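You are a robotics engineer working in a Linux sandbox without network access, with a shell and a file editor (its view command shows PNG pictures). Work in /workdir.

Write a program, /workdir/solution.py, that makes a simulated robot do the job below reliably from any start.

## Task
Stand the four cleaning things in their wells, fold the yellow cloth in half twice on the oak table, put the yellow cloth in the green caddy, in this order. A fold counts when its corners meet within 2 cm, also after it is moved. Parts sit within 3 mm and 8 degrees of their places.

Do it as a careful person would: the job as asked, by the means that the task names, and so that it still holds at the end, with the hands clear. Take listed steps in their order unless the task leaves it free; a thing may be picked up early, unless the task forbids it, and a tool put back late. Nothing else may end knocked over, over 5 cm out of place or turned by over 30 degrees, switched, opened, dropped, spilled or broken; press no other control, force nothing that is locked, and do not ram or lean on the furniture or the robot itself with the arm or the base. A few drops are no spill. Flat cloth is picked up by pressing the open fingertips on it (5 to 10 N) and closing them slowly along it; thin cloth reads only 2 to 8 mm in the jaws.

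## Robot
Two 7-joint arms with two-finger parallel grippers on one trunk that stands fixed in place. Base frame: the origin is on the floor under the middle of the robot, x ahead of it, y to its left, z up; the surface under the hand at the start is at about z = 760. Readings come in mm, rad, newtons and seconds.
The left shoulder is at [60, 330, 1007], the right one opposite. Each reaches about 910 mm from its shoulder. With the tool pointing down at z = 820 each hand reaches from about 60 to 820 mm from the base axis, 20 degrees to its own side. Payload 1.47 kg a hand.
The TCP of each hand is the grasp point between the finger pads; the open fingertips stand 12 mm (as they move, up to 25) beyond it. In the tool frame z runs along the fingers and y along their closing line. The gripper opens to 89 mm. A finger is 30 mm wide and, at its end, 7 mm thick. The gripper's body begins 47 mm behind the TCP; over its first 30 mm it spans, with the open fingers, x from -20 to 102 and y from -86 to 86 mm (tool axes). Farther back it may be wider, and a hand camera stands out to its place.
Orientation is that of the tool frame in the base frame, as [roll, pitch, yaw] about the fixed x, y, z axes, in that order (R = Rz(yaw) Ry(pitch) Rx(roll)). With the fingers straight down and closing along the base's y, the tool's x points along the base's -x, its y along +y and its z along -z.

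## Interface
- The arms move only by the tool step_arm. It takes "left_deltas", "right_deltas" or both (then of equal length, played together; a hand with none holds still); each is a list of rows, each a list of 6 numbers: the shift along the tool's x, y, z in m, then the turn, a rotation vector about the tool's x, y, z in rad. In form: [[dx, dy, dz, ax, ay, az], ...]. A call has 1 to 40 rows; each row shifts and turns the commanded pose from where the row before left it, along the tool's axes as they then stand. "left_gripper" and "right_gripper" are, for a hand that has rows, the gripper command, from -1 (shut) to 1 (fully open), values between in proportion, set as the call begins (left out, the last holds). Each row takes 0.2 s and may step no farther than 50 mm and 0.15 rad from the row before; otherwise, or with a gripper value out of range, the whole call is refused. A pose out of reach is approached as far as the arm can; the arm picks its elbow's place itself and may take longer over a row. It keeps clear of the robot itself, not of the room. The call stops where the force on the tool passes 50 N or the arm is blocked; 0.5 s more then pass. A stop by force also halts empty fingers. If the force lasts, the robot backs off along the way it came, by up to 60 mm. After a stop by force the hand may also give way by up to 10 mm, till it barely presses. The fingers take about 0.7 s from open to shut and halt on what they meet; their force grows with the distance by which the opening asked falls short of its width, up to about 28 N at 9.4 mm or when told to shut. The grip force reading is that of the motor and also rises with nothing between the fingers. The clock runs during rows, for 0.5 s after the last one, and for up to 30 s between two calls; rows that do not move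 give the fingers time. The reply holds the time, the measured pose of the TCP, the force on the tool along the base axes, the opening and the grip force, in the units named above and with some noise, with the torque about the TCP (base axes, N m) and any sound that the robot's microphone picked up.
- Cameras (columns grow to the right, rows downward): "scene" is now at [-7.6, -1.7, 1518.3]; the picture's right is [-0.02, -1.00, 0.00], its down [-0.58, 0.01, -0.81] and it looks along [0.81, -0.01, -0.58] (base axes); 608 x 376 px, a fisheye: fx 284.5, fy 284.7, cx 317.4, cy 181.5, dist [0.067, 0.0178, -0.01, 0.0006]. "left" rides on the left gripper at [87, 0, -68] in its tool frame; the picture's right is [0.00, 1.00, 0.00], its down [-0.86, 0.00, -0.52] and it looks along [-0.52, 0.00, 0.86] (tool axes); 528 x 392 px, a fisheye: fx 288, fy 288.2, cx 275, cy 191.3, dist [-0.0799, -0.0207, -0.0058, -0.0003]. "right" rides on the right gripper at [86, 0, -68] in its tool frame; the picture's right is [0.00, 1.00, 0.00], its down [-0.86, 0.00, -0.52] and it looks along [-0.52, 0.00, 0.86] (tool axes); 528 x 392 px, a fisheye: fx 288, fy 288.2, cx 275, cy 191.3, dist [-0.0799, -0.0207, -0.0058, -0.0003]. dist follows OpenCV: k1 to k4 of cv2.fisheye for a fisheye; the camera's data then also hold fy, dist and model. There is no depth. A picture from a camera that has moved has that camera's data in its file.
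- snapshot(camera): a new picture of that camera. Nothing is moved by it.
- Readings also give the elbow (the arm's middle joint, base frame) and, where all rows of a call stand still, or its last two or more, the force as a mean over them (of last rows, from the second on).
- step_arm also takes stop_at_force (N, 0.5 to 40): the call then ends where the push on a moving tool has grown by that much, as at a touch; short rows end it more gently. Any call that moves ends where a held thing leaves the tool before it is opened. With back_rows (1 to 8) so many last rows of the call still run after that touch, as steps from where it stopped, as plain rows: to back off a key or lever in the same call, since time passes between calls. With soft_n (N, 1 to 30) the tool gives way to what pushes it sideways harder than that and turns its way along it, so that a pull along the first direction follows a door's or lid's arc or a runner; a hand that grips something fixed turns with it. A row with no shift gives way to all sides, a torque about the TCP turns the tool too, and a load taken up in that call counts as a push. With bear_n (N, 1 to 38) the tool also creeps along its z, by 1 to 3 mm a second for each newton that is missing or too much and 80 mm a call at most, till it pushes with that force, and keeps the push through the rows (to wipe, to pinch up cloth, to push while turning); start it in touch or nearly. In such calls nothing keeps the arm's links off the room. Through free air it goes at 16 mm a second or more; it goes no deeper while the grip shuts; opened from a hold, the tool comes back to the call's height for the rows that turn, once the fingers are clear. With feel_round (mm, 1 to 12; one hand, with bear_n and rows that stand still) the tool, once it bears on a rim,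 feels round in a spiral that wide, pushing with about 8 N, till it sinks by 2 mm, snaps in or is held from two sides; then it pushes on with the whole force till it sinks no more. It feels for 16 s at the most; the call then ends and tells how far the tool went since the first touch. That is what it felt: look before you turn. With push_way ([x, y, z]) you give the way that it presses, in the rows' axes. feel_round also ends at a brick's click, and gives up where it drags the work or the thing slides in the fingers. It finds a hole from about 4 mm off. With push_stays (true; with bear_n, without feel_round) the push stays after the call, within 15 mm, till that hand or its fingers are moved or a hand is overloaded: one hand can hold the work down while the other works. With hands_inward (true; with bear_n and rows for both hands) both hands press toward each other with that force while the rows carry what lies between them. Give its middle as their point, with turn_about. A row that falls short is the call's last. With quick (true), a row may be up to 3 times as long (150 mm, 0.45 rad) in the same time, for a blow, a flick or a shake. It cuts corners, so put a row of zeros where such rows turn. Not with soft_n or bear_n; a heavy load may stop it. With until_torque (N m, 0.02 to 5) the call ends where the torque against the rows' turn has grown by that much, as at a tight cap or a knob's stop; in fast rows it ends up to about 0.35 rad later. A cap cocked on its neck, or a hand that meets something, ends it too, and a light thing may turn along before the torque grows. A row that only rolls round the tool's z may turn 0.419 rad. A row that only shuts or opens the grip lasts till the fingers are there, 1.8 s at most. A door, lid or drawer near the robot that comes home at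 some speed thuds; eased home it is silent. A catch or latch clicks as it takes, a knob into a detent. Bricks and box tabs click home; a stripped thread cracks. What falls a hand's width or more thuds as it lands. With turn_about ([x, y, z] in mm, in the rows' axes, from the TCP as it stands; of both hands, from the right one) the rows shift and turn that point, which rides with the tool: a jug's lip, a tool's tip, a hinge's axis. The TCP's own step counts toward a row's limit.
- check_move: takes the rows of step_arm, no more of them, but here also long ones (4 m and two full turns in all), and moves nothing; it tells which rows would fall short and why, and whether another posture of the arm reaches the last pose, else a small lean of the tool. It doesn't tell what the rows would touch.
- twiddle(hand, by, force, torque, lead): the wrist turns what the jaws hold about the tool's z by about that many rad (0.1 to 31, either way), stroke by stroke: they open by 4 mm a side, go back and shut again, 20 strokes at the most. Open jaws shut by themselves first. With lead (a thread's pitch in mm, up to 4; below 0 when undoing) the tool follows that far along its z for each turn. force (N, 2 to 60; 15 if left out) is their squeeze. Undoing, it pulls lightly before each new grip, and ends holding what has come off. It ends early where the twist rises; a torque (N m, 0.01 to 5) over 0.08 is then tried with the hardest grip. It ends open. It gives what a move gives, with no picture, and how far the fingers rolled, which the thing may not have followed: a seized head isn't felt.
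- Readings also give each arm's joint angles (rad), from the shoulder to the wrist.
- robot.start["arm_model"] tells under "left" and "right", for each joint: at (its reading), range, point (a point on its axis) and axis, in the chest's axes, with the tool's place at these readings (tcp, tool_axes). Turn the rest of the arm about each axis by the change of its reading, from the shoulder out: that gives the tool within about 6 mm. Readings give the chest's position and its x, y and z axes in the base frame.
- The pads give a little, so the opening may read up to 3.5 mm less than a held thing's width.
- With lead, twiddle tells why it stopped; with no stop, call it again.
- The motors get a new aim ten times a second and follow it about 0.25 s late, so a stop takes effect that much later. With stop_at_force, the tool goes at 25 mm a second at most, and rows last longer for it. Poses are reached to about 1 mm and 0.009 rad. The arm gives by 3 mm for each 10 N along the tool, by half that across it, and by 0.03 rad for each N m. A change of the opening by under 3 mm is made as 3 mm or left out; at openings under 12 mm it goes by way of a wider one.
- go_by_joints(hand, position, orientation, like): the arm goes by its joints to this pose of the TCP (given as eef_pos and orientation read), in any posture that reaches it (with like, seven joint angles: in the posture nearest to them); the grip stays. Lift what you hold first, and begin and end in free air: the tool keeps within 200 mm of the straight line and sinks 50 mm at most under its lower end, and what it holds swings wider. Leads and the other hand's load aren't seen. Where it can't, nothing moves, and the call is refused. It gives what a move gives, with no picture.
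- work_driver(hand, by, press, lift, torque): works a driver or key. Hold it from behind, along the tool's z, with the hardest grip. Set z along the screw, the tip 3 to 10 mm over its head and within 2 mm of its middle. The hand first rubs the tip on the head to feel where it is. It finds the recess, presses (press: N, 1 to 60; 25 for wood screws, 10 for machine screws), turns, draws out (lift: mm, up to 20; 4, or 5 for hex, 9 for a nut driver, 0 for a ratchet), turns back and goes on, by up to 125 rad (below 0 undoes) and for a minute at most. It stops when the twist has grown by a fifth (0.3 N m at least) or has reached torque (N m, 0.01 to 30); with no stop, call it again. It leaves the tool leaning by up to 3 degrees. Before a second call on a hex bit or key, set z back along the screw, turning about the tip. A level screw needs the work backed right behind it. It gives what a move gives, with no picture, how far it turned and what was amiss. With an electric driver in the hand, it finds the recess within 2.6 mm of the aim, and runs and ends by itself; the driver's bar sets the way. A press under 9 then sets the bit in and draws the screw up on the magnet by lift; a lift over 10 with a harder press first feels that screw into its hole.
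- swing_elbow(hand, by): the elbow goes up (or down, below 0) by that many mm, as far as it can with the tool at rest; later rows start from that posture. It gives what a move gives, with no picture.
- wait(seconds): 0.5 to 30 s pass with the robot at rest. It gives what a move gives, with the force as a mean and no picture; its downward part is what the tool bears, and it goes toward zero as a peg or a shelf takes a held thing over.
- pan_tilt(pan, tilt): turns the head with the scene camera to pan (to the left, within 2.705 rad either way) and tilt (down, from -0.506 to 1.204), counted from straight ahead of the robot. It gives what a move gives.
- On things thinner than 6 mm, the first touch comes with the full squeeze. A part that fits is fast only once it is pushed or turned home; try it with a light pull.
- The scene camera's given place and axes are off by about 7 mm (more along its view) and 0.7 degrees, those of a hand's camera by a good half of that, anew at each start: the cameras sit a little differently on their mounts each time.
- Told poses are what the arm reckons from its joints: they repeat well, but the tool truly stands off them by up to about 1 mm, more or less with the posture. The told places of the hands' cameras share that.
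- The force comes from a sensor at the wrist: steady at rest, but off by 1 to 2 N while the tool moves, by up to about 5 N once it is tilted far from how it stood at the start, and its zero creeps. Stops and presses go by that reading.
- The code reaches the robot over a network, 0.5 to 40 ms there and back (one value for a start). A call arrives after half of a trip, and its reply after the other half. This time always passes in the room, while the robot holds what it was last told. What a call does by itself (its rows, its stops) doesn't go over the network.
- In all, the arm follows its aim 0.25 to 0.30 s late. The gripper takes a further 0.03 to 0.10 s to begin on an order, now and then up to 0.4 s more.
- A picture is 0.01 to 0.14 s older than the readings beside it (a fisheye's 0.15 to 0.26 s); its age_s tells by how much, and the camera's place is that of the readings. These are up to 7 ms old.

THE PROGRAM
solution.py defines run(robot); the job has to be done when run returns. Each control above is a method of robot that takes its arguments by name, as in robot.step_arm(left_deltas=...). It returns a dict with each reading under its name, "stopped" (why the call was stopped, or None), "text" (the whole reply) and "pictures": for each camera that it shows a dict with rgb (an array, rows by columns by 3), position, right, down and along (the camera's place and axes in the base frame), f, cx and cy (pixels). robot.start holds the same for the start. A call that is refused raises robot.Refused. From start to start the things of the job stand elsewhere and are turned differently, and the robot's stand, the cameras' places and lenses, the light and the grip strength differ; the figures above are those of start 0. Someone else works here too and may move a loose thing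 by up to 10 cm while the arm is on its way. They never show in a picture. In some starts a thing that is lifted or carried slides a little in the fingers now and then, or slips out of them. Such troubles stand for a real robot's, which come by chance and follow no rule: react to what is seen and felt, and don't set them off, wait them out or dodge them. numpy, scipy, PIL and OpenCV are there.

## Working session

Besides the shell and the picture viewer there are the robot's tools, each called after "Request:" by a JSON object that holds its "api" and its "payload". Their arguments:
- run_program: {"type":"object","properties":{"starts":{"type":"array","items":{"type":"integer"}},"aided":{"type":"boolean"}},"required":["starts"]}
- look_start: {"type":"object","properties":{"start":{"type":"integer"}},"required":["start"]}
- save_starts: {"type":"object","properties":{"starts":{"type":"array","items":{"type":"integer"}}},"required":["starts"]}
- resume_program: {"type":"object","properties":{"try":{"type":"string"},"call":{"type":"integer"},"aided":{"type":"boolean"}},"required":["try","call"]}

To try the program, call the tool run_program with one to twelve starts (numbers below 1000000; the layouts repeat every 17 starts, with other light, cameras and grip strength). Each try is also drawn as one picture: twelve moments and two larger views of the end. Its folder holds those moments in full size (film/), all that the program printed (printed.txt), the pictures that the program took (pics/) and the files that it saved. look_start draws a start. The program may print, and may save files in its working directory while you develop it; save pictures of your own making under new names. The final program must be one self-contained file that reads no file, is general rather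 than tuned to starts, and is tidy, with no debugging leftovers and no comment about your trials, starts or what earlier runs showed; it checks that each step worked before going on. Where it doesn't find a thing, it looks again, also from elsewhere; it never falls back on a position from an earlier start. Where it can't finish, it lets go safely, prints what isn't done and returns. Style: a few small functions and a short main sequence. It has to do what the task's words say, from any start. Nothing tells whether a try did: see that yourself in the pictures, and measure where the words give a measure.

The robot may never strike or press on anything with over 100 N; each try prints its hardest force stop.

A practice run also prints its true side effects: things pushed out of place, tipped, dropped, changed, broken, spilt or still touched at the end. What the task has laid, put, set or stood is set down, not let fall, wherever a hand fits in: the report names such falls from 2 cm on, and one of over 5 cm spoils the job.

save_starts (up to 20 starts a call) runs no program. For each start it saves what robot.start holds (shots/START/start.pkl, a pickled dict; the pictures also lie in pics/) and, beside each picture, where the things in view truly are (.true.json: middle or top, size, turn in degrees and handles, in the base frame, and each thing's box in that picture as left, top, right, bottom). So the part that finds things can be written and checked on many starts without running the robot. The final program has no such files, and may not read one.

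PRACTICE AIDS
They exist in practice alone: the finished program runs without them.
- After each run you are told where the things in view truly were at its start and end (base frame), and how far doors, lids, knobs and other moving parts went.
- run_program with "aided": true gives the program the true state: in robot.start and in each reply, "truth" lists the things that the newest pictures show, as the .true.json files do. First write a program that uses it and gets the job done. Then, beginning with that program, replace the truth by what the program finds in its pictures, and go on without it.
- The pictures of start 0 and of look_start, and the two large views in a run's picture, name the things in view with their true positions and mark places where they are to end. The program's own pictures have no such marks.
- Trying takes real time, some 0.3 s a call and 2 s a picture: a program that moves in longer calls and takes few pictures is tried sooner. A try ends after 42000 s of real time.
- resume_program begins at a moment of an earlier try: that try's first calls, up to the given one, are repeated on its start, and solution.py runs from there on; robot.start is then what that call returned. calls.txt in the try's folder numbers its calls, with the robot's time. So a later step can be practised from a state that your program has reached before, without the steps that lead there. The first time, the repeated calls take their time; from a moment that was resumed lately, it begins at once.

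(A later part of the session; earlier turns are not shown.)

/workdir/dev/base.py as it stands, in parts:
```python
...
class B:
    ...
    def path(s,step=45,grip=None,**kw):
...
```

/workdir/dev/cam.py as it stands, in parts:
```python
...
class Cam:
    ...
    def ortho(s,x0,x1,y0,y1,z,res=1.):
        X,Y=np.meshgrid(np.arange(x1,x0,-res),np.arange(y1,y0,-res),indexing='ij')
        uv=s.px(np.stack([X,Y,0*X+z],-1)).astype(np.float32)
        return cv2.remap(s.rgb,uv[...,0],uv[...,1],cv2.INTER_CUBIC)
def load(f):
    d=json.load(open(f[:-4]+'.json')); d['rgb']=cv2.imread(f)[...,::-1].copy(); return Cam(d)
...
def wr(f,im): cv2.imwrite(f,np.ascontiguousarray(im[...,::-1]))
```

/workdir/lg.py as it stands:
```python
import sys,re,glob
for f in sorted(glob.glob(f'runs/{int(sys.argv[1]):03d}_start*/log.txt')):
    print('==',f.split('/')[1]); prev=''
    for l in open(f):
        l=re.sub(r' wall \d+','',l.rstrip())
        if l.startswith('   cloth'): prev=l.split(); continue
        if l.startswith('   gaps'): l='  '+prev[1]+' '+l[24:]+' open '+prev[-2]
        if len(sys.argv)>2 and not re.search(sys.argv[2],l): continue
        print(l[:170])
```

Request:
{"api": "run_program", "payload": {"starts": [0,4,5,6,10,12,8,13], "aided": true}}

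```text
start 0: the program ran to its end; ended at 246 s after 141 calls; force stops 0; side effects: none; picture: runs/016_start0/film.png
truly, at the start (base frame, mm): green caddy middle [556.0, 246.0, 773.0], turned -87.0 degrees; screen spray middle [718.0, 230.0, 818.0], turned 180.0 degrees; alcohol bottle middle [601.0, 478.0, 805.0], turned -126.0 degrees; swab tube middle [761.0, 455.0, 804.0], turned 131.0 degrees; lens brush middle [615.0, 419.0, 805.0], turned -114.0 degrees; yellow cloth middle [586.0, -190.0, 775.0], its own corners [[614.0, -122.0, 767.0], [551.0, -170.0, 761.0], [543.0, -313.0, 761.0], [700.0, -167.0, 762.0]], 27% lying open; green caddy top [557.0, 217.0, 764.0], turned -87.0 degrees; fan tester switch middle [755.0, 58.0, 788.0], turned to -9.0 degrees (shut -9.0, open 9.0); fan tester middle [791.0, 50.0, 776.0], turned -90.0 degrees; mains connector middle [765.0, 173.0, 767.0], turned 0.0 degrees; fan tester battery middle [832.0, 50.0, 771.0], turned -90.0 degrees
truly, at the end (base frame, mm): green caddy middle [556.0, 246.0, 773.0], turned -87.0 degrees; screen spray middle [718.0, 230.0, 818.0], turned 180.0 degrees; alcohol bottle middle [601.0, 478.0, 805.0], turned -126.0 degrees; swab tube middle [761.0, 455.0, 804.0], turned 131.0 degrees; lens brush middle [615.0, 419.0, 805.0], turned -114.0 degrees; yellow cloth middle [606.0, -149.0, 766.0], its own corners [[474.0, -218.0, 763.0], [698.0, -246.0, 763.0], [727.0, -227.0, 763.0], [479.0, -211.0, 761.0]], 45% lying open; oak table top [970.0, -320.0, 760.0], turned -90.0 degrees; green caddy top [557.0, 217.0, 764.0], turned -87.0 degrees; fan tester switch middle [755.0, 58.0, 788.0], turned to -9.0 degrees (shut -9.0, open 9.0); mains connector middle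 [765.0, 173.0, 767.0], turned 0.0 degrees; fan tester middle [791.0, 50.0, 776.0], turned -90.0 degrees; base cover middle [891.0, -269.0, 800.0], turned -94.0 degrees; power brick middle [891.0, -275.0, 780.0], turned -94.0 degrees; fan tester battery middle [832.0, 50.0, 771.0], turned -90.0 degrees; cross screwdriver middle [953.0, -161.0, 773.0], turned -29.0 degrees; current dial middle [877.0, 123.0, 825.0], turned to -0.0 degrees (shut 0.0, open 240.0)
truly, parts that move: fan tester switch turns from -9 (shut) to 9 (open) degrees: -9 at the start, -9 to -9 on the way, -9 at the end; quiet fan rotor turns from 0 (shut) to 360 (open) degrees: 0 at the start, 0 to 0 on the way, 0 at the end; blower rotor turns from 0 (shut) to 360 (open) degrees: 0 at the start, 0 to 0 on the way, 0 at the end; current dial turns from 0 (shut) to 240 (open) degrees: -0 at the start, -0 to -0 on the way, -0 at the end; load switch turns from -9 (shut) to 9 (open) degrees: -9 at the start, -9 to -9 on the way, -9 at the end

start 4: the program ran to its end; ended at 234 s after 145 calls; force stops 0; side effects: none; picture: runs/016_start4/film.png
truly, at the start (base frame, mm): green caddy middle [454.0, 161.0, 773.0], turned -90.0 degrees; screen spray middle [701.0, 235.0, 818.0], turned 43.0 degrees; alcohol bottle middle [397.0, 371.0, 805.0], turned -63.0 degrees; swab tube middle [456.0, 377.0, 804.0], turned -136.0 degrees; lens brush middle [696.0, 388.0, 805.0], turned -99.0 degrees; yellow cloth middle [473.0, -270.0, 777.0], its own corners [[504.0, -208.0, 761.0], [432.0, -256.0, 761.0], [405.0, -385.0, 761.0], [579.0, -250.0, 761.0]], 27% lying open; green caddy top [454.0, 132.0, 764.0], turned -90.0 degrees; mains connector middle [665.0, 123.0,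 767.0], turned 0.0 degrees; fan tester switch middle [655.0, 8.0, 788.0], turned to -9.0 degrees (shut -9.0, open 9.0); fan tester middle [690.0, 0.0, 776.0], turned -90.0 degrees; load switch middle [779.0, 131.0, 818.0], turned to -9.0 degrees (shut -9.0, open 9.0)
truly, at the end (base frame, mm): green caddy middle [454.0, 161.0, 773.0], turned -90.0 degrees; screen spray middle [701.0, 235.0, 818.0], turned 43.0 degrees; alcohol bottle middle [397.0, 371.0, 805.0], turned -63.0 degrees; swab tube middle [456.0, 377.0, 804.0], turned -136.0 degrees; lens brush middle [696.0, 388.0, 805.0], turned -99.0 degrees; yellow cloth middle [495.0, -147.0, 772.0], its own corners [[562.0, -203.0, 761.0], [547.0, -227.0, 761.0], [584.0, -196.0, 761.0], [550.0, -197.0, 763.0]], 26% lying open; oak table top [870.0, -370.0, 760.0], turned -90.0 degrees; green caddy top [454.0, 132.0, 764.0], turned -90.0 degrees; fan tester switch middle [655.0, 8.0, 788.0], turned to -9.0 degrees (shut -9.0, open 9.0); mains connector middle [665.0, 123.0, 767.0], turned 0.0 degrees; fan tester middle [690.0, 0.0, 776.0], turned -90.0 degrees; fan tester battery middle [732.0, 0.0, 771.0], turned -90.0 degrees; base cover middle [791.0, -319.0, 800.0], turned -94.0 degrees; cross screwdriver middle [853.0, -211.0, 773.0], turned -29.0 degrees; power brick middle [791.0, -325.0, 780.0], turned -94.0 degrees; load switch middle [779.0, 131.0, 818.0], turned to -9.0 degrees (shut -9.0, open 9.0)
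truly, parts that move: fan tester switch turns from -9 (shut) to 9 (open) degrees: -9 at the start, -9 to -9 on the way, -9 at the end; load switch turns from -9 (shut) to 9 (open) degrees: -9 at the start, -9 to -9 on the way, -9 at the end; blower rotor turns from 0 (shut) to 360 (open) degrees: 0 at the start, 0 to 0 on the way, 0 at the end; current dial turns from 0 (shut) to 240 (open) degrees: -0 at the start, -0 to -0 on the way, -0 at the end; quiet fan rotor turns from 0 (shut) to 360 (open) degrees: 0 at the start, 0 to 0 on the way, 0 at the end

start 5: the program ran to its end; ended at 87 s after 49 calls; force stops 0; side effects: cc cloth is still touched; picture: runs/016_start5/film.png
truly, at the start (base frame, mm): green caddy middle [532.0, 247.0, 773.0], turned -172.0 degrees; screen spray middle [577.0, 442.0, 818.0], turned 170.0 degrees; alcohol bottle middle [724.0, 472.0, 805.0], turned -3.0 degrees; swab tube middle [482.0, 467.0, 804.0], turned 84.0 degrees; lens brush middle [716.0, 394.0, 805.0], turned -84.0 degrees; yellow cloth middle [547.0, -99.0, 777.0], its own corners [[581.0, -36.0, 768.0], [516.0, -81.0, 761.0], [515.0, -222.0, 761.0], [649.0, -79.0, 762.0]], 25% lying open; green caddy top [503.0, 243.0, 764.0], turned -172.0 degrees; fan tester switch middle [705.0, 58.0, 788.0], turned to -9.0 degrees (shut -9.0, open 9.0); fan tester middle [741.0, 50.0, 776.0], turned -90.0 degrees; mains connector middle [715.0, 173.0, 767.0], turned 0.0 degrees; fan tester battery middle [782.0, 50.0, 771.0], turned -90.0 degrees; current dial middle [827.0, 123.0, 825.0], turned to -0.0 degrees (shut 0.0, open 240.0)
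truly, at the end (base frame, mm): green caddy middle [532.0, 247.0, 773.0], turned -172.0 degrees; screen spray middle [577.0, 442.0, 818.0], turned 170.0 degrees; alcohol bottle middle [724.0, 472.0, 805.0], turned -3.0 degrees; swab tube middle [482.0, 467.0, 804.0], turned 84.0 degrees; lens brush middle [716.0, 394.0, 805.0], turned -84.0 degrees; yellow cloth middle [558.0, -204.0, 803.0], its own corners [[589.0, -83.0, 768.0], [492.0, -246.0, 774.0], [556.0, -341.0, 842.0], [541.0, -123.0, 761.0]], 23% lying open; green caddy top [503.0, 243.0, 764.0], turned -172.0 degrees; fan tester switch middle [705.0, 58.0, 788.0], turned to -9.0 degrees (shut -9.0, open 9.0); fan tester middle [741.0, 50.0, 776.0], turned -90.0 degrees; parts dish middle [715.0, -490.0, 770.0], turned -90.0 degrees; base cover middle [841.0, -269.0, 800.0], turned -94.0 degrees; power brick middle [841.0, -275.0, 780.0], turned -94.0 degrees; fan tester battery middle [782.0, 50.0, 771.0], turned -90.0 degrees; mains connector middle [715.0, 173.0, 767.0], turned 0.0 degrees; cross screwdriver middle [903.0, -161.0, 773.0], turned -29.0 degrees; current dial middle [827.0, 123.0, 825.0], turned to -0.0 degrees (shut 0.0, open 240.0)
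truly, parts that move: fan tester switch turns from -9 (shut) to 9 (open) degrees: -9 at the start, -9 to -9 on the way, -9 at the end; current dial turns from 0 (shut) to 240 (open) degrees: -0 at the start, -0 to -0 on the way, -0 at the end; load switch turns from -9 (shut) to 9 (open) degrees: -9 at the start, -9 to -9 on the way, -9 at the end; blower rotor turns from 0 (shut) to 360 (open) degrees: 0 at the start, 0 to 0 on the way, 0 at the end

start 6: the program ran to its end; ended at 127 s after 75 calls; force stops 0; side effects: none; picture: runs/016_start6/film.png
truly, at the start (base frame, mm): green caddy middle [534.0, 80.0, 773.0], turned -98.0 degrees; screen spray middle [402.0, 386.0, 818.0], turned -33.0 degrees; alcohol bottle middle [500.0, 369.0, 805.0], turned 42.0 degrees; swab tube middle [550.0, 303.0, 804.0], turned 35.0 degrees; lens brush middle [695.0, 321.0, 805.0], turned -124.0 degrees; yellow cloth middle [468.0, -270.0, 774.0], its own corners [[474.0, -204.0, 768.0], [436.0, -270.0, 761.0], [483.0, -402.0, 761.0], [534.0, -187.0, 761.0]], 27% lying open; green caddy top [529.0, 51.0, 764.0], turned -98.0 degrees; fan tester switch middle [705.0, -42.0, 788.0], turned to -9.0 degrees (shut -9.0, open 9.0); fan tester middle [740.0, -50.0, 776.0], turned -90.0 degrees; mains connector middle [715.0, 74.0, 767.0], turned 0.0 degrees; fan tester battery middle [782.0, -50.0, 771.0], turned -90.0 degrees; current dial middle [827.0, 23.0, 825.0], turned to -0.0 degrees (shut 0.0, open 240.0)
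truly, at the end (base frame, mm): green caddy middle [534.0, 80.0, 773.0], turned -98.0 degrees; screen spray middle [402.0, 386.0, 818.0], turned -33.0 degrees; alcohol bottle middle [500.0, 369.0, 805.0], turned 42.0 degrees; swab tube middle [550.0, 303.0, 804.0], turned 35.0 degrees; lens brush middle [695.0, 321.0, 805.0], turned -124.0 degrees; yellow cloth middle [545.0, -155.0, 771.0], its own corners [[608.0, -221.0, 761.0], [619.0, -222.0, 767.0], [618.0, -213.0, 764.0], [612.0, -211.0, 762.0]], 24% lying open; oak table top [920.0, -420.0, 760.0], turned -90.0 degrees; green caddy top [529.0, 51.0, 764.0], turned -98.0 degrees; fan tester switch middle [705.0, -42.0, 788.0], turned to -9.0 degrees (shut -9.0, open 9.0); fan tester middle [740.0, -50.0, 776.0], turned -90.0 degrees; mains connector middle [715.0, 74.0, 767.0], turned 0.0 degrees; fan tester battery middle [782.0, -50.0, 771.0], turned -90.0 degrees; current dial middle [827.0, 23.0, 825.0], turned to -0.0 degrees (shut 0.0, open 240.0); cross screwdriver middle [903.0, -260.0, 773.0], turned -29.0 degrees; base cover middle [841.0, -368.0, 800.0], turned -94.0 degrees; load switch middle [829.0, 81.0, 818.0], turned to -9.0 degrees (shut -9.0, open 9.0)
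truly, parts that move: fan tester switch turns from -9 (shut) to 9 (open) degrees: -9 at the start, -9 to -9 on the way, -9 at the end; current dial turns from 0 (shut) to 240 (open) degrees: -0 at the start, -0 to -0 on the way, -0 at the end; load switch turns from -9 (shut) to 9 (open) degrees: -9 at the start, -9 to -9 on the way, -9 at the end; blower rotor turns from 0 (shut) to 360 (open) degrees: 0 at the start, 0 to 0 on the way, 0 at the end; quiet fan rotor turns from 0 (shut) to 360 (open) degrees: 0 at the start, 0 to 0 on the way, 0 at the end

start 10: the program ran to its end; ended at 129 s after 77 calls; force stops 0; side effects: none; picture: runs/016_start10/film.png
truly, at the start (base frame, mm): green caddy middle [552.0, 147.0, 773.0], turned -91.0 degrees; screen spray middle [729.0, 434.0, 818.0], turned 142.0 degrees; alcohol bottle middle [712.0, 151.0, 805.0], turned 37.0 degrees; swab tube middle [567.0, 341.0, 804.0], turned -79.0 degrees; lens brush middle [691.0, 222.0, 805.0], turned -98.0 degrees; yellow cloth middle [577.0, -186.0, 776.0], its own corners [[580.0, -130.0, 769.0], [535.0, -189.0, 761.0], [580.0, -310.0, 761.0], [661.0, -107.0, 761.0]], 27% lying open; green caddy top [551.0, 118.0, 764.0], turned -91.0 degrees; fan tester switch middle [755.0, 8.0, 788.0], turned to -9.0 degrees (shut -9.0, open 9.0); fan tester middle [790.0, 0.0, 776.0], turned -90.0 degrees
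truly, at the end (base frame, mm): green caddy middle [552.0, 147.0, 773.0], turned -91.0 degrees; screen spray middle [729.0, 434.0, 818.0], turned 142.0 degrees; alcohol bottle middle [712.0, 151.0, 805.0], turned 37.0 degrees; swab tube middle [567.0, 341.0, 804.0], turned -79.0 degrees; lens brush middle [691.0, 222.0, 805.0], turned -98.0 degrees; yellow cloth middle [583.0, -166.0, 769.0], its own corners [[637.0, -235.0, 761.0], [657.0, -234.0, 761.0], [669.0, -211.0, 761.0], [649.0, -222.0, 761.0]], 25% lying open; oak table top [970.0, -370.0, 760.0], turned -90.0 degrees; green caddy top [551.0, 118.0, 764.0], turned -91.0 degrees; fan tester switch middle [755.0, 8.0, 788.0], turned to -9.0 degrees (shut -9.0, open 9.0); mains connector middle [765.0, 123.0, 767.0], turned 0.0 degrees; fan tester middle [790.0, 0.0, 776.0], turned -90.0 degrees; fan tester battery middle [832.0, 0.0, 771.0], turned -90.0 degrees; base cover middle [891.0, -319.0, 800.0], turned -94.0 degrees; cross screwdriver middle [953.0, -211.0, 773.0], turned -29.0 degrees; power brick middle [891.0, -325.0, 780.0], turned -94.0 degrees; load switch middle [879.0, 131.0, 818.0], turned to -9.0 degrees (shut -9.0, open 9.0)
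truly, parts that move: fan tester switch turns from -9 (shut) to 9 (open) degrees: -9 at the start, -9 to -9 on the way, -9 at the end; current dial turns from 0 (shut) to 240 (open) degrees: -0 at the start, -0 to -0 on the way, -0 at the end; load switch turns from -9 (shut) to 9 (open) degrees: -9 at the start, -9 to -9 on the way, -9 at the end; blower rotor turns from 0 (shut) to 360 (open) degrees: 0 at the start, 0 to 0 on the way, 0 at the end; quiet fan rotor turns from 0 (shut) to 360 (open) degrees: 0 at the start, 0 to 0 on the way, 0 at the end

start 12: the program ran to its end; ended at 4 s after 2 calls; force stops 0; side effects: none; picture: runs/016_start12/film.png
truly, at the start (base frame, mm): green caddy middle [568.0, -21.0, 773.0], turned -81.0 degrees; screen spray middle [751.0, 321.0, 818.0], turned 107.0 degrees; alcohol bottle middle [546.0, 352.0, 805.0], turned 34.0 degrees; swab tube middle [536.0, 206.0, 804.0], turned 127.0 degrees; lens brush middle [669.0, 215.0, 805.0], turned -100.0 degrees; yellow cloth middle [608.0, -329.0, 776.0], its own corners [[602.0, -260.0, 770.0], [571.0, -327.0, 761.0], [608.0, -451.0, 764.0], [700.0, -263.0, 761.0]], 27% lying open; green caddy top [573.0, -50.0, 764.0], turned -81.0 degrees; fan tester switch middle [755.0, -42.0, 788.0], turned to -9.0 degrees (shut -9.0, open 9.0)
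truly, at the end (base frame, mm): green caddy middle [568.0, -21.0, 773.0], turned -81.0 degrees; screen spray middle [751.0, 321.0, 818.0], turned 107.0 degrees; alcohol bottle middle [546.0, 352.0, 805.0], turned 34.0 degrees; swab tube middle [536.0, 206.0, 804.0], turned 127.0 degrees; lens brush middle [669.0, 215.0, 805.0], turned -100.0 degrees; yellow cloth middle [608.0, -329.0, 776.0], its own corners [[602.0, -260.0, 770.0], [571.0, -327.0, 761.0], [608.0, -451.0, 764.0], [700.0, -263.0, 761.0]], 27% lying open; green caddy top [573.0, -50.0, 764.0], turned -81.0 degrees; base cover middle [891.0, -369.0, 800.0], turned -94.0 degrees; power brick middle [891.0, -375.0, 780.0], turned -94.0 degrees; cross screwdriver middle [953.0, -261.0, 773.0], turned -29.0 degrees; fan tester switch middle [755.0, -42.0, 788.0], turned to -9.0 degrees (shut -9.0, open 9.0); parts dish middle [765.0, -590.0, 770.0], turned -90.0 degrees; fan tester middle [790.0, -50.0, 776.0], turned -90.0 degrees; fan tester battery middle [832.0, -50.0, 771.0], turned -90.0 degrees; large blower middle [979.0, -393.0, 773.0], turned -93.0 degrees; quiet fan middle [969.0, -174.0, 765.0], turned 93.0 degrees
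truly, parts that move: fan tester switch turns from -9 (shut) to 9 (open) degrees: -9 at the start, -9 to -9 on the way, -9 at the end; blower rotor turns from 0 (shut) to 360 (open) degrees: 0 at the start, 0 to 0 on the way, 0 at the end

start 8: the program ran to its end; ended at 7 s after 2 calls; force stops 0; side effects: none; picture: runs/016_start8/film.png
truly, at the start (base frame, mm): green caddy middle [640.0, 100.0, 773.0], turned -86.0 degrees; screen spray middle [625.0, 379.0, 818.0], turned 126.0 degrees; alcohol bottle middle [735.0, 457.0, 805.0], turned -103.0 degrees; swab tube middle [537.0, 500.0, 804.0], turned 22.0 degrees; lens brush middle [742.0, 324.0, 805.0], turned -67.0 degrees; yellow cloth middle [684.0, -161.0, 776.0], its own corners [[696.0, -92.0, 765.0], [648.0, -161.0, 761.0], [686.0, -289.0, 767.0], [781.0, -112.0, 761.0]], 25% lying open; green caddy top [642.0, 71.0, 764.0], turned -86.0 degrees
truly, at the end (base frame, mm): green caddy middle [640.0, 100.0, 773.0], turned -86.0 degrees; screen spray middle [625.0, 379.0, 818.0], turned 126.0 degrees; alcohol bottle middle [735.0, 457.0, 805.0], turned -103.0 degrees; swab tube middle [537.0, 500.0, 804.0], turned 22.0 degrees; lens brush middle [742.0, 324.0, 805.0], turned -67.0 degrees; yellow cloth middle [684.0, -161.0, 776.0], its own corners [[696.0, -92.0, 765.0], [648.0, -161.0, 761.0], [686.0, -289.0, 767.0], [781.0, -112.0, 761.0]], 25% lying open; green caddy top [642.0, 71.0, 764.0], turned -86.0 degrees; fan tester switch middle [805.0, 58.0, 788.0], turned to -9.0 degrees (shut -9.0, open 9.0); fan tester middle [841.0, 50.0, 776.0], turned -90.0 degrees; fan tester battery middle [882.0, 50.0, 771.0], turned -90.0 degrees; base cover middle [941.0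, -269.0, 800.0], turned -94.0 degrees; cross screwdriver middle [1003.0, -161.0, 773.0], turned -29.0 degrees; power brick middle [941.0, -275.0, 780.0], turned -94.0 degrees; mains connector middle [815.0, 173.0, 767.0], turned 0.0 degrees; current dial middle [927.0, 123.0, 825.0], turned to -0.0 degrees (shut 0.0, open 240.0)
truly, parts that move: fan tester switch turns from -9 (shut) to 9 (open) degrees: -9 at the start, -9 to -9 on the way, -9 at the end; current dial turns from 0 (shut) to 240 (open) degrees: -0 at the start, -0 to -0 on the way, -0 at the end

start 13: the program ran to its end; ended at 63 s after 36 calls; force stops 0; side effects: none; picture: runs/016_start13/film.png
truly, at the start (base frame, mm): green caddy middle [546.0, 8.0, 773.0], turned -89.0 degrees; screen spray middle [439.0, 278.0, 818.0], turned 171.0 degrees; alcohol bottle middle [774.0, 129.0, 805.0], turned 175.0 degrees; swab tube middle [584.0, 246.0, 804.0], turned 39.0 degrees; lens brush middle [687.0, 153.0, 805.0], turned -61.0 degrees; yellow cloth middle [590.0, -317.0, 776.0], its own corners [[612.0, -248.0, 761.0], [553.0, -302.0, 761.0], [550.0, -438.0, 761.0], [698.0, -287.0, 761.0]], 27% lying open; green caddy top [546.0, -21.0, 764.0], turned -89.0 degrees; fan tester switch middle [705.0, -92.0, 788.0], turned to -9.0 degrees (shut -9.0, open 9.0); fan tester middle [740.0, -100.0, 776.0], turned -90.0 degrees; mains connector middle [715.0, 23.0, 767.0], turned 0.0 degrees; fan tester battery middle [782.0, -100.0, 771.0], turned -90.0 degrees
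truly, at the end (base frame, mm): green caddy middle [546.0, 8.0, 773.0], turned -89.0 degrees; screen spray middle [439.0, 278.0, 818.0], turned 171.0 degrees; alcohol bottle middle [774.0, 129.0, 805.0], turned 175.0 degrees; swab tube middle [584.0, 246.0, 804.0], turned 39.0 degrees; lens brush middle [687.0, 153.0, 805.0], turned -61.0 degrees; yellow cloth middle [584.0, -314.0, 771.0], its own corners [[421.0, -261.0, 761.0], [580.0, -358.0, 761.0], [651.0, -438.0, 761.0], [582.0, -160.0, 761.0]], 44% lying open; oak table top [920.0, -470.0, 760.0], turned -90.0 degrees; green caddy top [546.0, -21.0, 764.0], turned -89.0 degrees; fan tester switch middle [705.0, -92.0, 788.0], turned to -9.0 degrees (shut -9.0, open 9.0); mains connector middle [715.0, 23.0, 767.0], turned 0.0 degrees; fan tester middle [740.0, -100.0, 776.0], turned -90.0 degrees; base cover middle [841.0, -419.0, 800.0], turned -94.0 degrees; fan tester battery middle [782.0, -100.0, 771.0], turned -90.0 degrees; power brick middle [841.0, -425.0, 780.0], turned -94.0 degrees; cross screwdriver middle [903.0, -311.0, 773.0], turned -29.0 degrees; current dial middle [827.0, -27.0, 825.0], turned to -0.0 degrees (shut 0.0, open 240.0)
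truly, parts that move: fan tester switch turns from -9 (shut) to 9 (open) degrees: -9 at the start, -9 to -9 on the way, -9 at the end; quiet fan rotor turns from 0 (shut) to 360 (open) degrees: 0 at the start, 0 to 0 on the way, 0 at the end; current dial turns from 0 (shut) to 240 (open) degrees: -0 at the start, -0 to -0 on the way, -0 at the end; blower rotor turns from 0 (shut) to 360 (open) degrees: 0 at the start, 0 to 0 on the way, 0 at the end; load switch turns from -9 (shut) to 9 (open) degrees: -9 at the start, -9 to -9 on the way, -9 at the end
```

```bash
cd /workdir; python lg.py 16 '==|line|Fail|STOP|SHORT|span'
```

```text
== 016_start0
SHORT right [-6.0, 5.4, -0.5, 0.01, 0.01, -0.0]
  span 274 [0.1, 0.1, 0.2, 0.1, 0.2, 0.3, 0.9]
== FLAT 03 12 01 23 [207, 258, 291, 295] max 398 open 0.86 top 788.0 [[454, -31, 761], [458, -322, 762], [716, -330, 761], [661, -40, 761]] t 63.9
== legs left dl 0 W 56 w 3.2 119.37 67.4
== legs right dl 0 W 56 w 3.2 111.84 89.46
  span 259 [0.0, 1.0]
== hang1 03 12 01 23 [9, 20, 270, 293] max 293 open 0.12 top 944.0 [[582, -41, 810], [588, -311, 809], [585, -330, 813], [583, -37, 818]] t 81.3
== FOLD1 03 12 01 23 [7, 34, 271, 296] max 301 open 0.49 top 785.0 [[458, -228, 763], [729, -234, 765], [759, -217, 765], [463, -224, 761]] t 95.5
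== legs2 56 {'left': 10.4, 'right': 4.3} [115.9, 105.66, 133.45, 112.8]
== again 03 12 01 23 [7, 32, 276, 297] max 301 open 0.49 top 781.0 [[463, -230, 763], [739, -224, 763], [763, -203, 763], [467, -225, 761]] t 145.0
== legs2 66 {'left': 3.6, 'right': 2.9} [95.37, 78.92, 112.39, 88.91]
== again 03 12 01 23 [11, 34, 252, 271] max 279 open 0.47 top 787.0 [[469, -228, 763], [721, -238, 761], [748, -217, 764], [477, -221, 761]] t 192.7
== legs2 54 {'left': 3.6, 'right': 2.9} [93.42, 74.92, 101.51, 90.47]
== again 03 12 01 23 [9, 35, 226, 249] max 253 open 0.45 top 792.0 [[474, -218, 763], [698, -246, 763], [727, -227, 763], [479, -211, 761]] t 245.7
== 016_start10
  span 281 [0.1, -0.1, 0.1, 0.1, 0.3, 0.1, 0.2, 1.1]
== FLAT 03 12 01 23 [188, 194, 290, 297] max 362 open 0.8 top 775.0 [[450, -31, 761], [449, -321, 762], [642, -338, 761], [638, -41, 761]] t 53.6
== legs left dl 0 W 50 w 2.4 132.65 34.73
== legs right dl 0 W 50 w 2.4 128.16 46.69
  span 266 [-0.1, -0.0, 1.3]
== hang1 03 12 01 23 [5, 18, 286, 294] max 299 open 0.06 top 944.0 [[577, -36, 795], [569, -322, 799], [582, -335, 800], [579, -41, 796]] t 73.3
== FOLD1 03 12 01 23 [7, 16, 292, 297] max 304 open 0.51 top 774.0 [[448, -243, 763], [740, -241, 762], [752, -231, 762], [455, -242, 761]] t 86.8
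== legs2 50 {'left': 4.3, 'right': 4.3} [116.59, 113.61, 127.65, 116.53]
== hang2 03 12 01 23 [2, 28, 25, 29] max 31 open 0.1 top 961.0 [[589, -231, 814], [613, -232, 822], [611, -213, 801], [591, -230, 813]] t 118.7
== FOLD2 03 12 01 23 [18, 26, 20, 23] max 40 open 0.25 top 795.0 [[637, -235, 761], [657, -234, 761], [669, -211, 761], [649, -222, 761]] t 129.5
== 016_start12
SHORT right [-11.7, 6.7, 1.4, 0.01, 0.02, -0.0]
['File "solution.py", line 271, in run', 'File "solution.py", line 243, in run', 'File "solution.py", line 208, in spread', 'File "solution.py", line 149, in mv', '<run_p
== 016_start13
  span 246 [0.0, 0.5, 2.0]
== FLAT 03 12 01 23 [190, 107, 186, 286] max 290 open 0.44 top 819.0 [[421, -261, 761], [580, -358, 761], [651, -438, 761], [582, -160, 761]] t 63.0
== 016_start4
  span 274 [-0.2, -0.2, -0.2, -0.1, 0.1, 0.3, 1.1]
== FLAT 03 12 01 23 [192, 254, 291, 294] max 402 open 0.81 top 786.0 [[352, -44, 761], [370, -334, 762], [624, -340, 761], [544, -57, 761]] t 64.8
== legs left dl 0 W 50 w 2.5 130.38 47.74
== legs right dl 0 W 50 w 3.2 128.47 109.43
  span 280 [0.0, -0.2, 0.0, 0.1, 1.0]
== hang1 03 12 01 23 [12, 34, 283, 293] max 305 open 0.08 top 943.0 [[482, -38, 796], [470, -321, 793], [483, -342, 817], [484, -50, 798]] t 86.9
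== FOLD1 03 12 01 23 [16, 37, 292, 295] max 311 open 0.53 top 775.0 [[356, -241, 761], [648, -243, 761], [666, -211, 761], [372, -240, 761]] t 100.6
== legs2 50 {'left': 2.1, 'right': 4.4} [127.72, 111.58, 145.66, 114.72]
== again 03 12 01 23 [13, 43, 279, 295] max 308 open 0.48 top 779.0 [[369, -223, 762], [648, -234, 761], [676, -201, 761], [382, -222, 761]] t 149.2
== legs2 66 {'left': 4.0, 'right': 8.7} [89.75, 79.75, 115.0, 72.47]
== again 03 12 01 23 [20, 45, 267, 279] max 299 open 0.48 top 786.0 [[383, -234, 761], [650, -226, 761], [679, -192, 761], [402, -227, 761]] t 193.1
== legs2 54 {'left': 3.6, 'right': 3.2} [106.37, 81.27, 117.25, 87.15]
== hang2 03 12 01 23 [25, 53, 66, 27] max 66 open 0.1 top 973.0 [[500, -211, 820], [553, -219, 858], [523, -207, 816], [514, -209, 841]] t 223.1
== FOLD2 03 12 01 23 [14, 48, 28, 34] max 48 open 0.26 top 802.0 [[562, -203, 761], [547, -227, 761], [584, -196, 761], [550, -197, 763]] t 234.0
== 016_start5
  span 288 [0.3, 0.3, 0.4, 0.3, 0.2, 0.2, 0.5, 0.3, 0.7]
== FLAT 03 12 01 23 [70, 228, 157, 284] max 321 open 0.3 top 803.0 [[625, -36, 773], [505, -136, 762], [574, -353, 761], [564, -69, 761]] t 68.5
== legs left dl 0 W 62 w 1.6 115.72 54.49
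== legs right dl 0 W 62 w 4.3 126.98 51.25
STOPPED stopped in row 11 (left hand): the held thing left the tool; the commanded pose is now the measured one
['Traceback (most recent call last):', 'File "solution.py", line 271, in run', 'File "solution.py", line 247, in run', 'File "solution.py", line 147, in mv', '<run_path>.
== 016_start6
  span 274 [0.1, -0.2, -0.2, 0.2, 0.1, 0.5, 3.0]
== FLAT 03 12 01 23 [263, 257, 290, 288] max 391 open 0.87 top 781.0 [[429, -61, 763], [404, -350, 762], [660, -376, 761], [690, -90, 761]] t 53.0
== legs left dl 0 W 56 w 2.9 119.46 107.82
== legs right dl 0 W 56 w 3.5 113.81 89.51
  span 266 [0.2, 0.5, 0.9]
== hang1 03 12 01 23 [11, 11, 284, 294] max 294 open 0.11 top 949.0 [[537, -94, 807], [523, -378, 813], [530, -387, 814], [545, -93, 815]] t 73.3
== FOLD1 03 12 01 23 [13, 12, 291, 294] max 299 open 0.49 top 780.0 [[413, -234, 761], [704, -226, 765], [712, -218, 761], [418, -222, 761]] t 87.0
== legs2 56 {'left': 4.8, 'right': 3.8} [117.1, 112.35, 120.04, 115.0]
== hang2 03 12 01 23 [11, 17, 36, 14] max 36 open 0.11 top 962.0 [[557, -229, 814], [591, -222, 823], [579, -218, 812], [566, -222, 815]] t 115.9
== FOLD2 03 12 01 23 [11, 10, 13, 7] max 14 open 0.24 top 792.0 [[608, -221, 761], [619, -222, 767], [618, -213, 764], [612, -211, 762]] t 126.9
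== 016_start8
SHORT left [-31.8, 131.3, -13.7, 1.35, 0.0, 0.0]
SHORT right [-98.5, 33.7, 15.5, 0.04, 0.12, -0.0]
['File "solution.py", line 271, in run', 'File "solution.py", line 243, in run', 'File "solution.py", line 208, in spread', 'File "solution.py", line 149, in mv', '<run_p
```

```bash
cd /workdir; cat > tops.py <<'E'
import sys,glob; sys.path.insert(0,'dev')
from cam import *
# top views (right camera high above the table) of a run, one column per start: tops.py run first n res [starts]
cols=[]; a=int(sys.argv[2]); n=int(sys.argv[3]); res=float(sys.argv[4]); only=sys.argv[5:]
for d in sorted(glob.glob(f'runs/{int(sys.argv[1]):03d}_start*')):
    if only and d.split('start')[1] not in only: continue
    ims=[]
    for f in sorted(glob.glob(d+'/pics/*right.png'))[1:]:
        c=load(f)
        if c.p[2]>1000 and c.R[2,2]<-.95:
            x,y=np.round(c.p[:2]); im=c.ortho(x-230,x+190,y-210,y+210,762,res); im=np.clip(im*150/np.percentile(im[...,0],60),0,255).astype(np.uint8)
            cv2.putText(im,d[9:]+' '+f[-13:-10],(2,12),0,.45,(255,255,255)); ims.append(im)
    ims=ims[a:][:n]
    if ims: ims+=[0*ims[0]]*(n-len(ims)); cols.append(np.vstack(ims))
wr('v/a.png',np.hstack(cols))
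E
sed -i 's/im\*150/im*150./' tops.py; python tops.py 16 1 5 1.6; cat runs/016_start6/log.txt | cut -c1-260
```

```text
xe 384 yl -88.13
heap [[474, -204, 768], [436, -270, 761], [483, -402, 761], [534, -187, 761]] 0.27 l[400, 199, 1050] F-0.2 w0.0 g22.7 r[508, -270, 1000] F1.0 w0.0 g23.4 t 4.1 wall 14
 dragged [[480, -199, 761], [436, -271, 762], [570, -373, 761], [590, -86, 761]] 0.41 r[578, -103, 786] F3.0 w0.0 g22.9 t 12.7 wall 55
  hem left [540.04, -113.87] -169.82
  hem right [536.57, -334.53] 146.94
  level [[-0.0, -0.09], [-0.03, 0.05]] [7.5, 9.3]
 shut [[481, -199, 761], [435, -268, 763], [552, -359, 761], [563, -93, 761]] 0.35 l[542, -115, 786] F7.7 w3.2 g6.3 r[538, -335, 786] F8.3 w9.6 g27.5 t 28.7 wall 147
  span 274 [0.1, -0.2, -0.2, 0.2, 0.1, 0.5, 3.0]
 hang [[472, -116, 839], [425, -330, 814], [455, -378, 1000], [458, -84, 1004]] 0.12 l[443, -99, 1055] F0.0 w3.2 g6.3 r[444, -372, 1054] F-0.2 w9.9 g27.5 t 37.2 wall 221
 laid [[430, -61, 763], [404, -350, 762], [609, -375, 761], [637, -88, 761]] 0.72 l[608, -102, 792] F0.2 w3.2 g5.4 r[608, -368, 792] F0.1 w9.9 g28.2 t 42.9 wall 257
 opened [[429, -61, 763], [404, -350, 762], [658, -375, 761], [688, -88, 761]] 0.86 l[635, -102, 783] F3.3 w56.0 g0.6 r[635, -369, 784] F2.5 w57.0 g0.1 t 46.6 wall 283
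== FLAT 03 12 01 23 [263, 257, 290, 288] max 391 open 0.87 top 781.0 [[429, -61, 763], [404, -350, 762], [660, -376, 761], [690, -90, 761]] t 53.0
  mid left [571.18, -103.46] half 145.04 131.3
  mid right [550.52, -352.32] half 145.04 128.66
  level [[-0.12, -0.03], [-0.05, 0.0], [-0.06, -0.03], [0.12, -0.05], [-0.02, 0.04]] [6.9, 8.6]
 shut [[457, -69, 763], [438, -360, 762], [638, -382, 761], [674, -92, 761]] 0.74 l[573, -105, 786] F7.2 w2.9 g6.7 r[552, -353, 786] F8.3 w3.8 g6.8 t 68.3 wall 403
== legs left dl 0 W 56 w 2.9 119.46 107.82
== legs right dl 0 W 56 w 3.5 113.81 89.51
  span 266 [0.2, 0.5, 0.9]
== hang1 03 12 01 23 [11, 11, 284, 294] max 294 open 0.11 top 949.0 [[537, -94, 807], [523, -378, 813], [530, -387, 814], [545, -93, 815]] t 73.3
 laid1 [[411, -231, 761], [704, -224, 765], [712, -216, 761], [418, -221, 761]] 0.46 l[426, -97, 790] F-0.1 w2.9 g5.8 r[684, -112, 794] F0.8 w3.8 g6.5 t 79.6 wall 504
== FOLD1 03 12 01 23 [13, 12, 291, 294] max 299 open 0.49 top 780.0 [[413, -234, 761], [704, -226, 765], [712, -218, 761], [418, -222, 761]] t 87.0
  level [[-0.1], [-0.02]] [7.9]
 shut [[414, -207, 761], [698, -204, 765], [704, -195, 761], [425, -196, 761]] 0.45 l[560, -104, 787] F7.6 w5.1 g6.6 t 100.7 wall 586
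  level [[-0.12], [-0.05]] [8.3]
 shut [[448, -234, 761], [676, -218, 765], [684, -207, 761], [449, -216, 761]] 0.4 r[564, -222, 786] F8.1 w4.5 g8.8 t 113.2 wall 684
== legs2 56 {'left': 4.8, 'right': 3.8} [117.1, 112.35, 120.04, 115.0]
== hang2 03 12 01 23 [11, 17, 36, 14] max 36 open 0.11 top 962.0 [[557, -229, 814], [591, -222, 823], [579, -218, 812], [566, -222, 815]] t 115.9
 laid2 [[607, -220, 761], [617, -221, 767], [617, -212, 764], [611, -210, 762]] 0.21 l[500, -91, 796] F0.1 w4.8 g6.7 r[501, -224, 798] F-0.1 w3.8 g9.2 t 119.6 wall 771
== FOLD2 03 12 01 23 [11, 10, 13, 7] max 14 open 0.24 top 792.0 [[608, -221, 761], [619, -222, 767], [618, -213, 764], [612, -211, 762]] t 126.9
```

View /workdir/v/a.png

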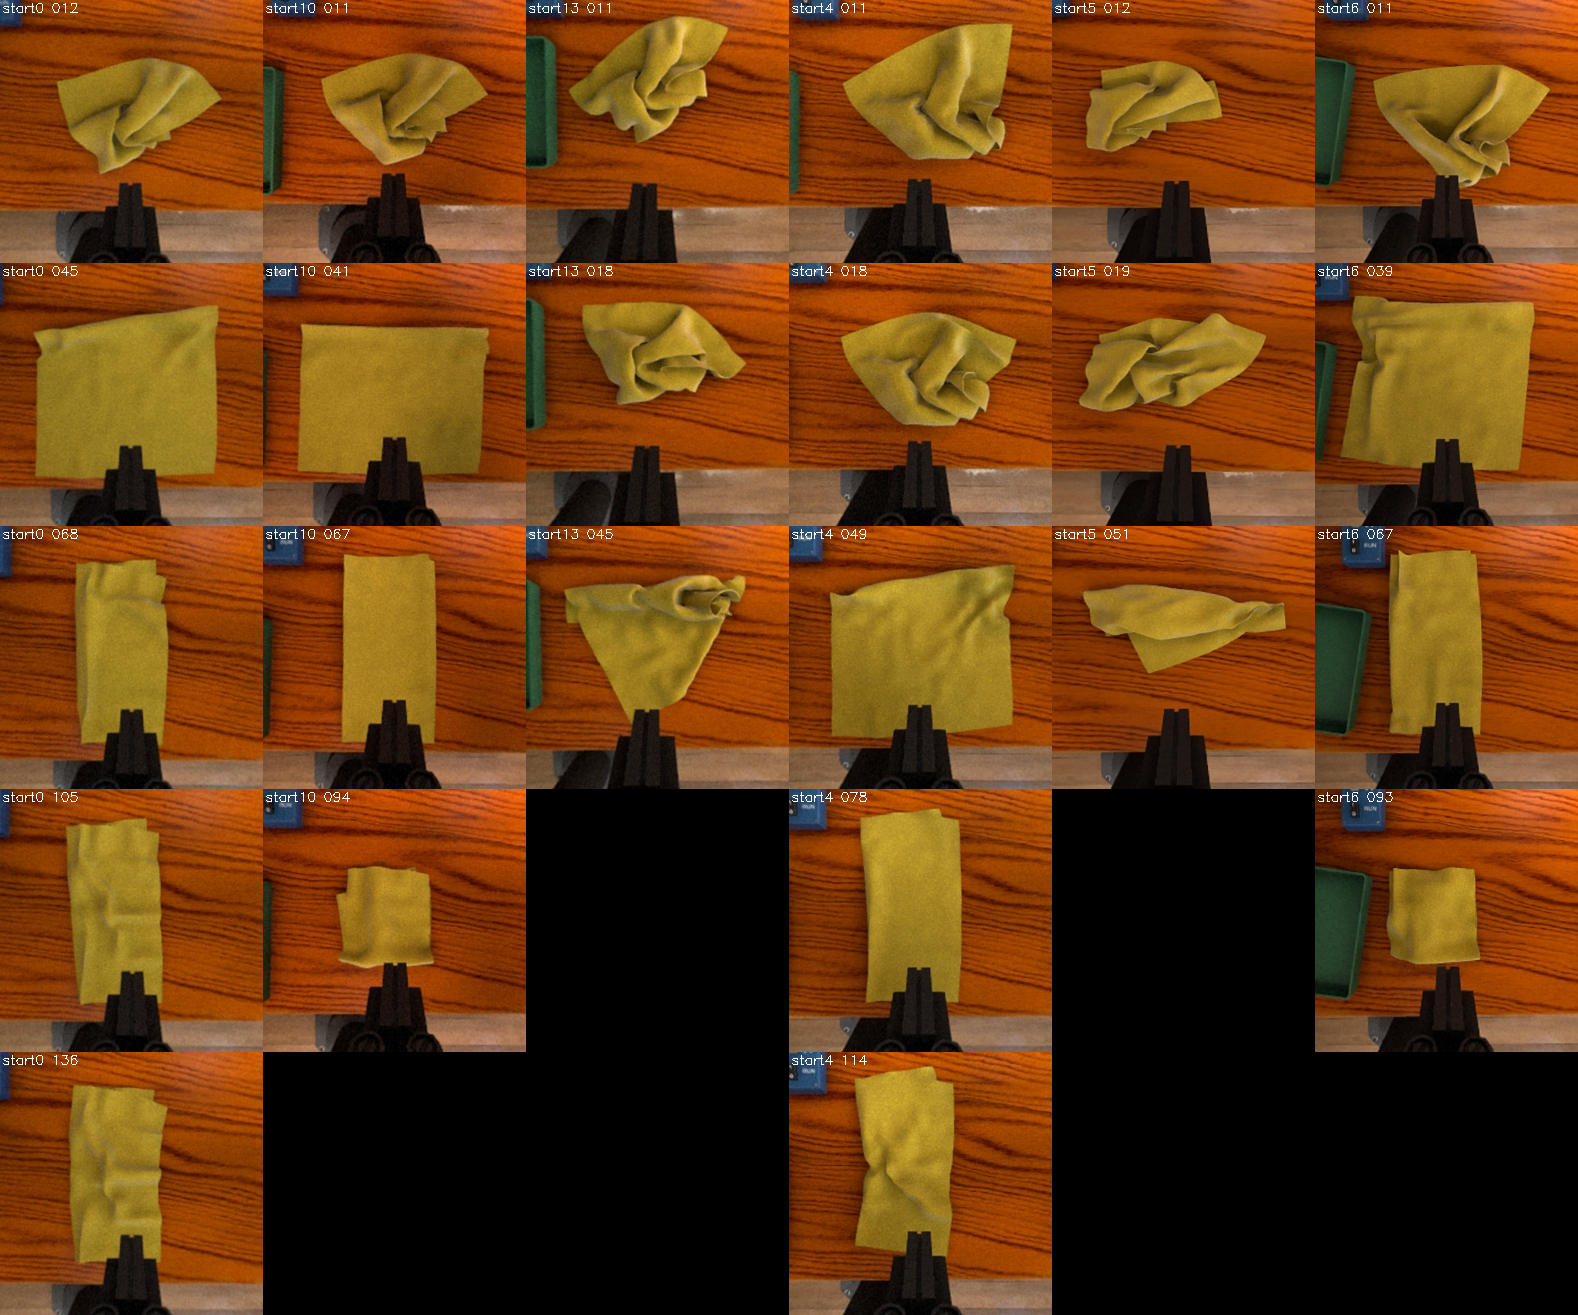

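```bash
cd /workdir
python - <<'E'
import sys,glob; sys.path.insert(0,'dev')
from cam import *
ims=[]
for f in ['016_start10/pics/067','016_start6/pics/067','016_start4/pics/049','016_start6/pics/039']:
    c=load(f'runs/{f}_right.png'); x,y=np.round(c.p[:2]); w=100 if '067' in f else 165
    im=c.ortho(x-200,x+150,y-w,y+w,762,.6).astype(float); g=cv2.GaussianBlur(im[...,1],(0,0),1.5)
    ims.append(np.clip((g/cv2.GaussianBlur(g,(0,0),25)-1)*700+128,0,255).astype(np.uint8))
cv2.imwrite('v/a.png',np.hstack(ims))
E
ls runs/016_start10/pics runs/016_start6/pics | grep png | tr '\n' ' '
```

```text
000_left.png 000_right.png 000_scene.png 003_right.png 011_right.png 030_scene.png 041_right.png 051_right.png 057_scene.png 061_scene.png 067_right.png 085_right.png 087_scene.png 094_right.png 000_left.png 000_right.png 000_scene.png 003_right.png 011_right.png 028_scene.png 039_right.png 051_right.png 057_scene.png 061_scene.png 067_right.png 084_right.png 086_scene.png 093_right.png 
```

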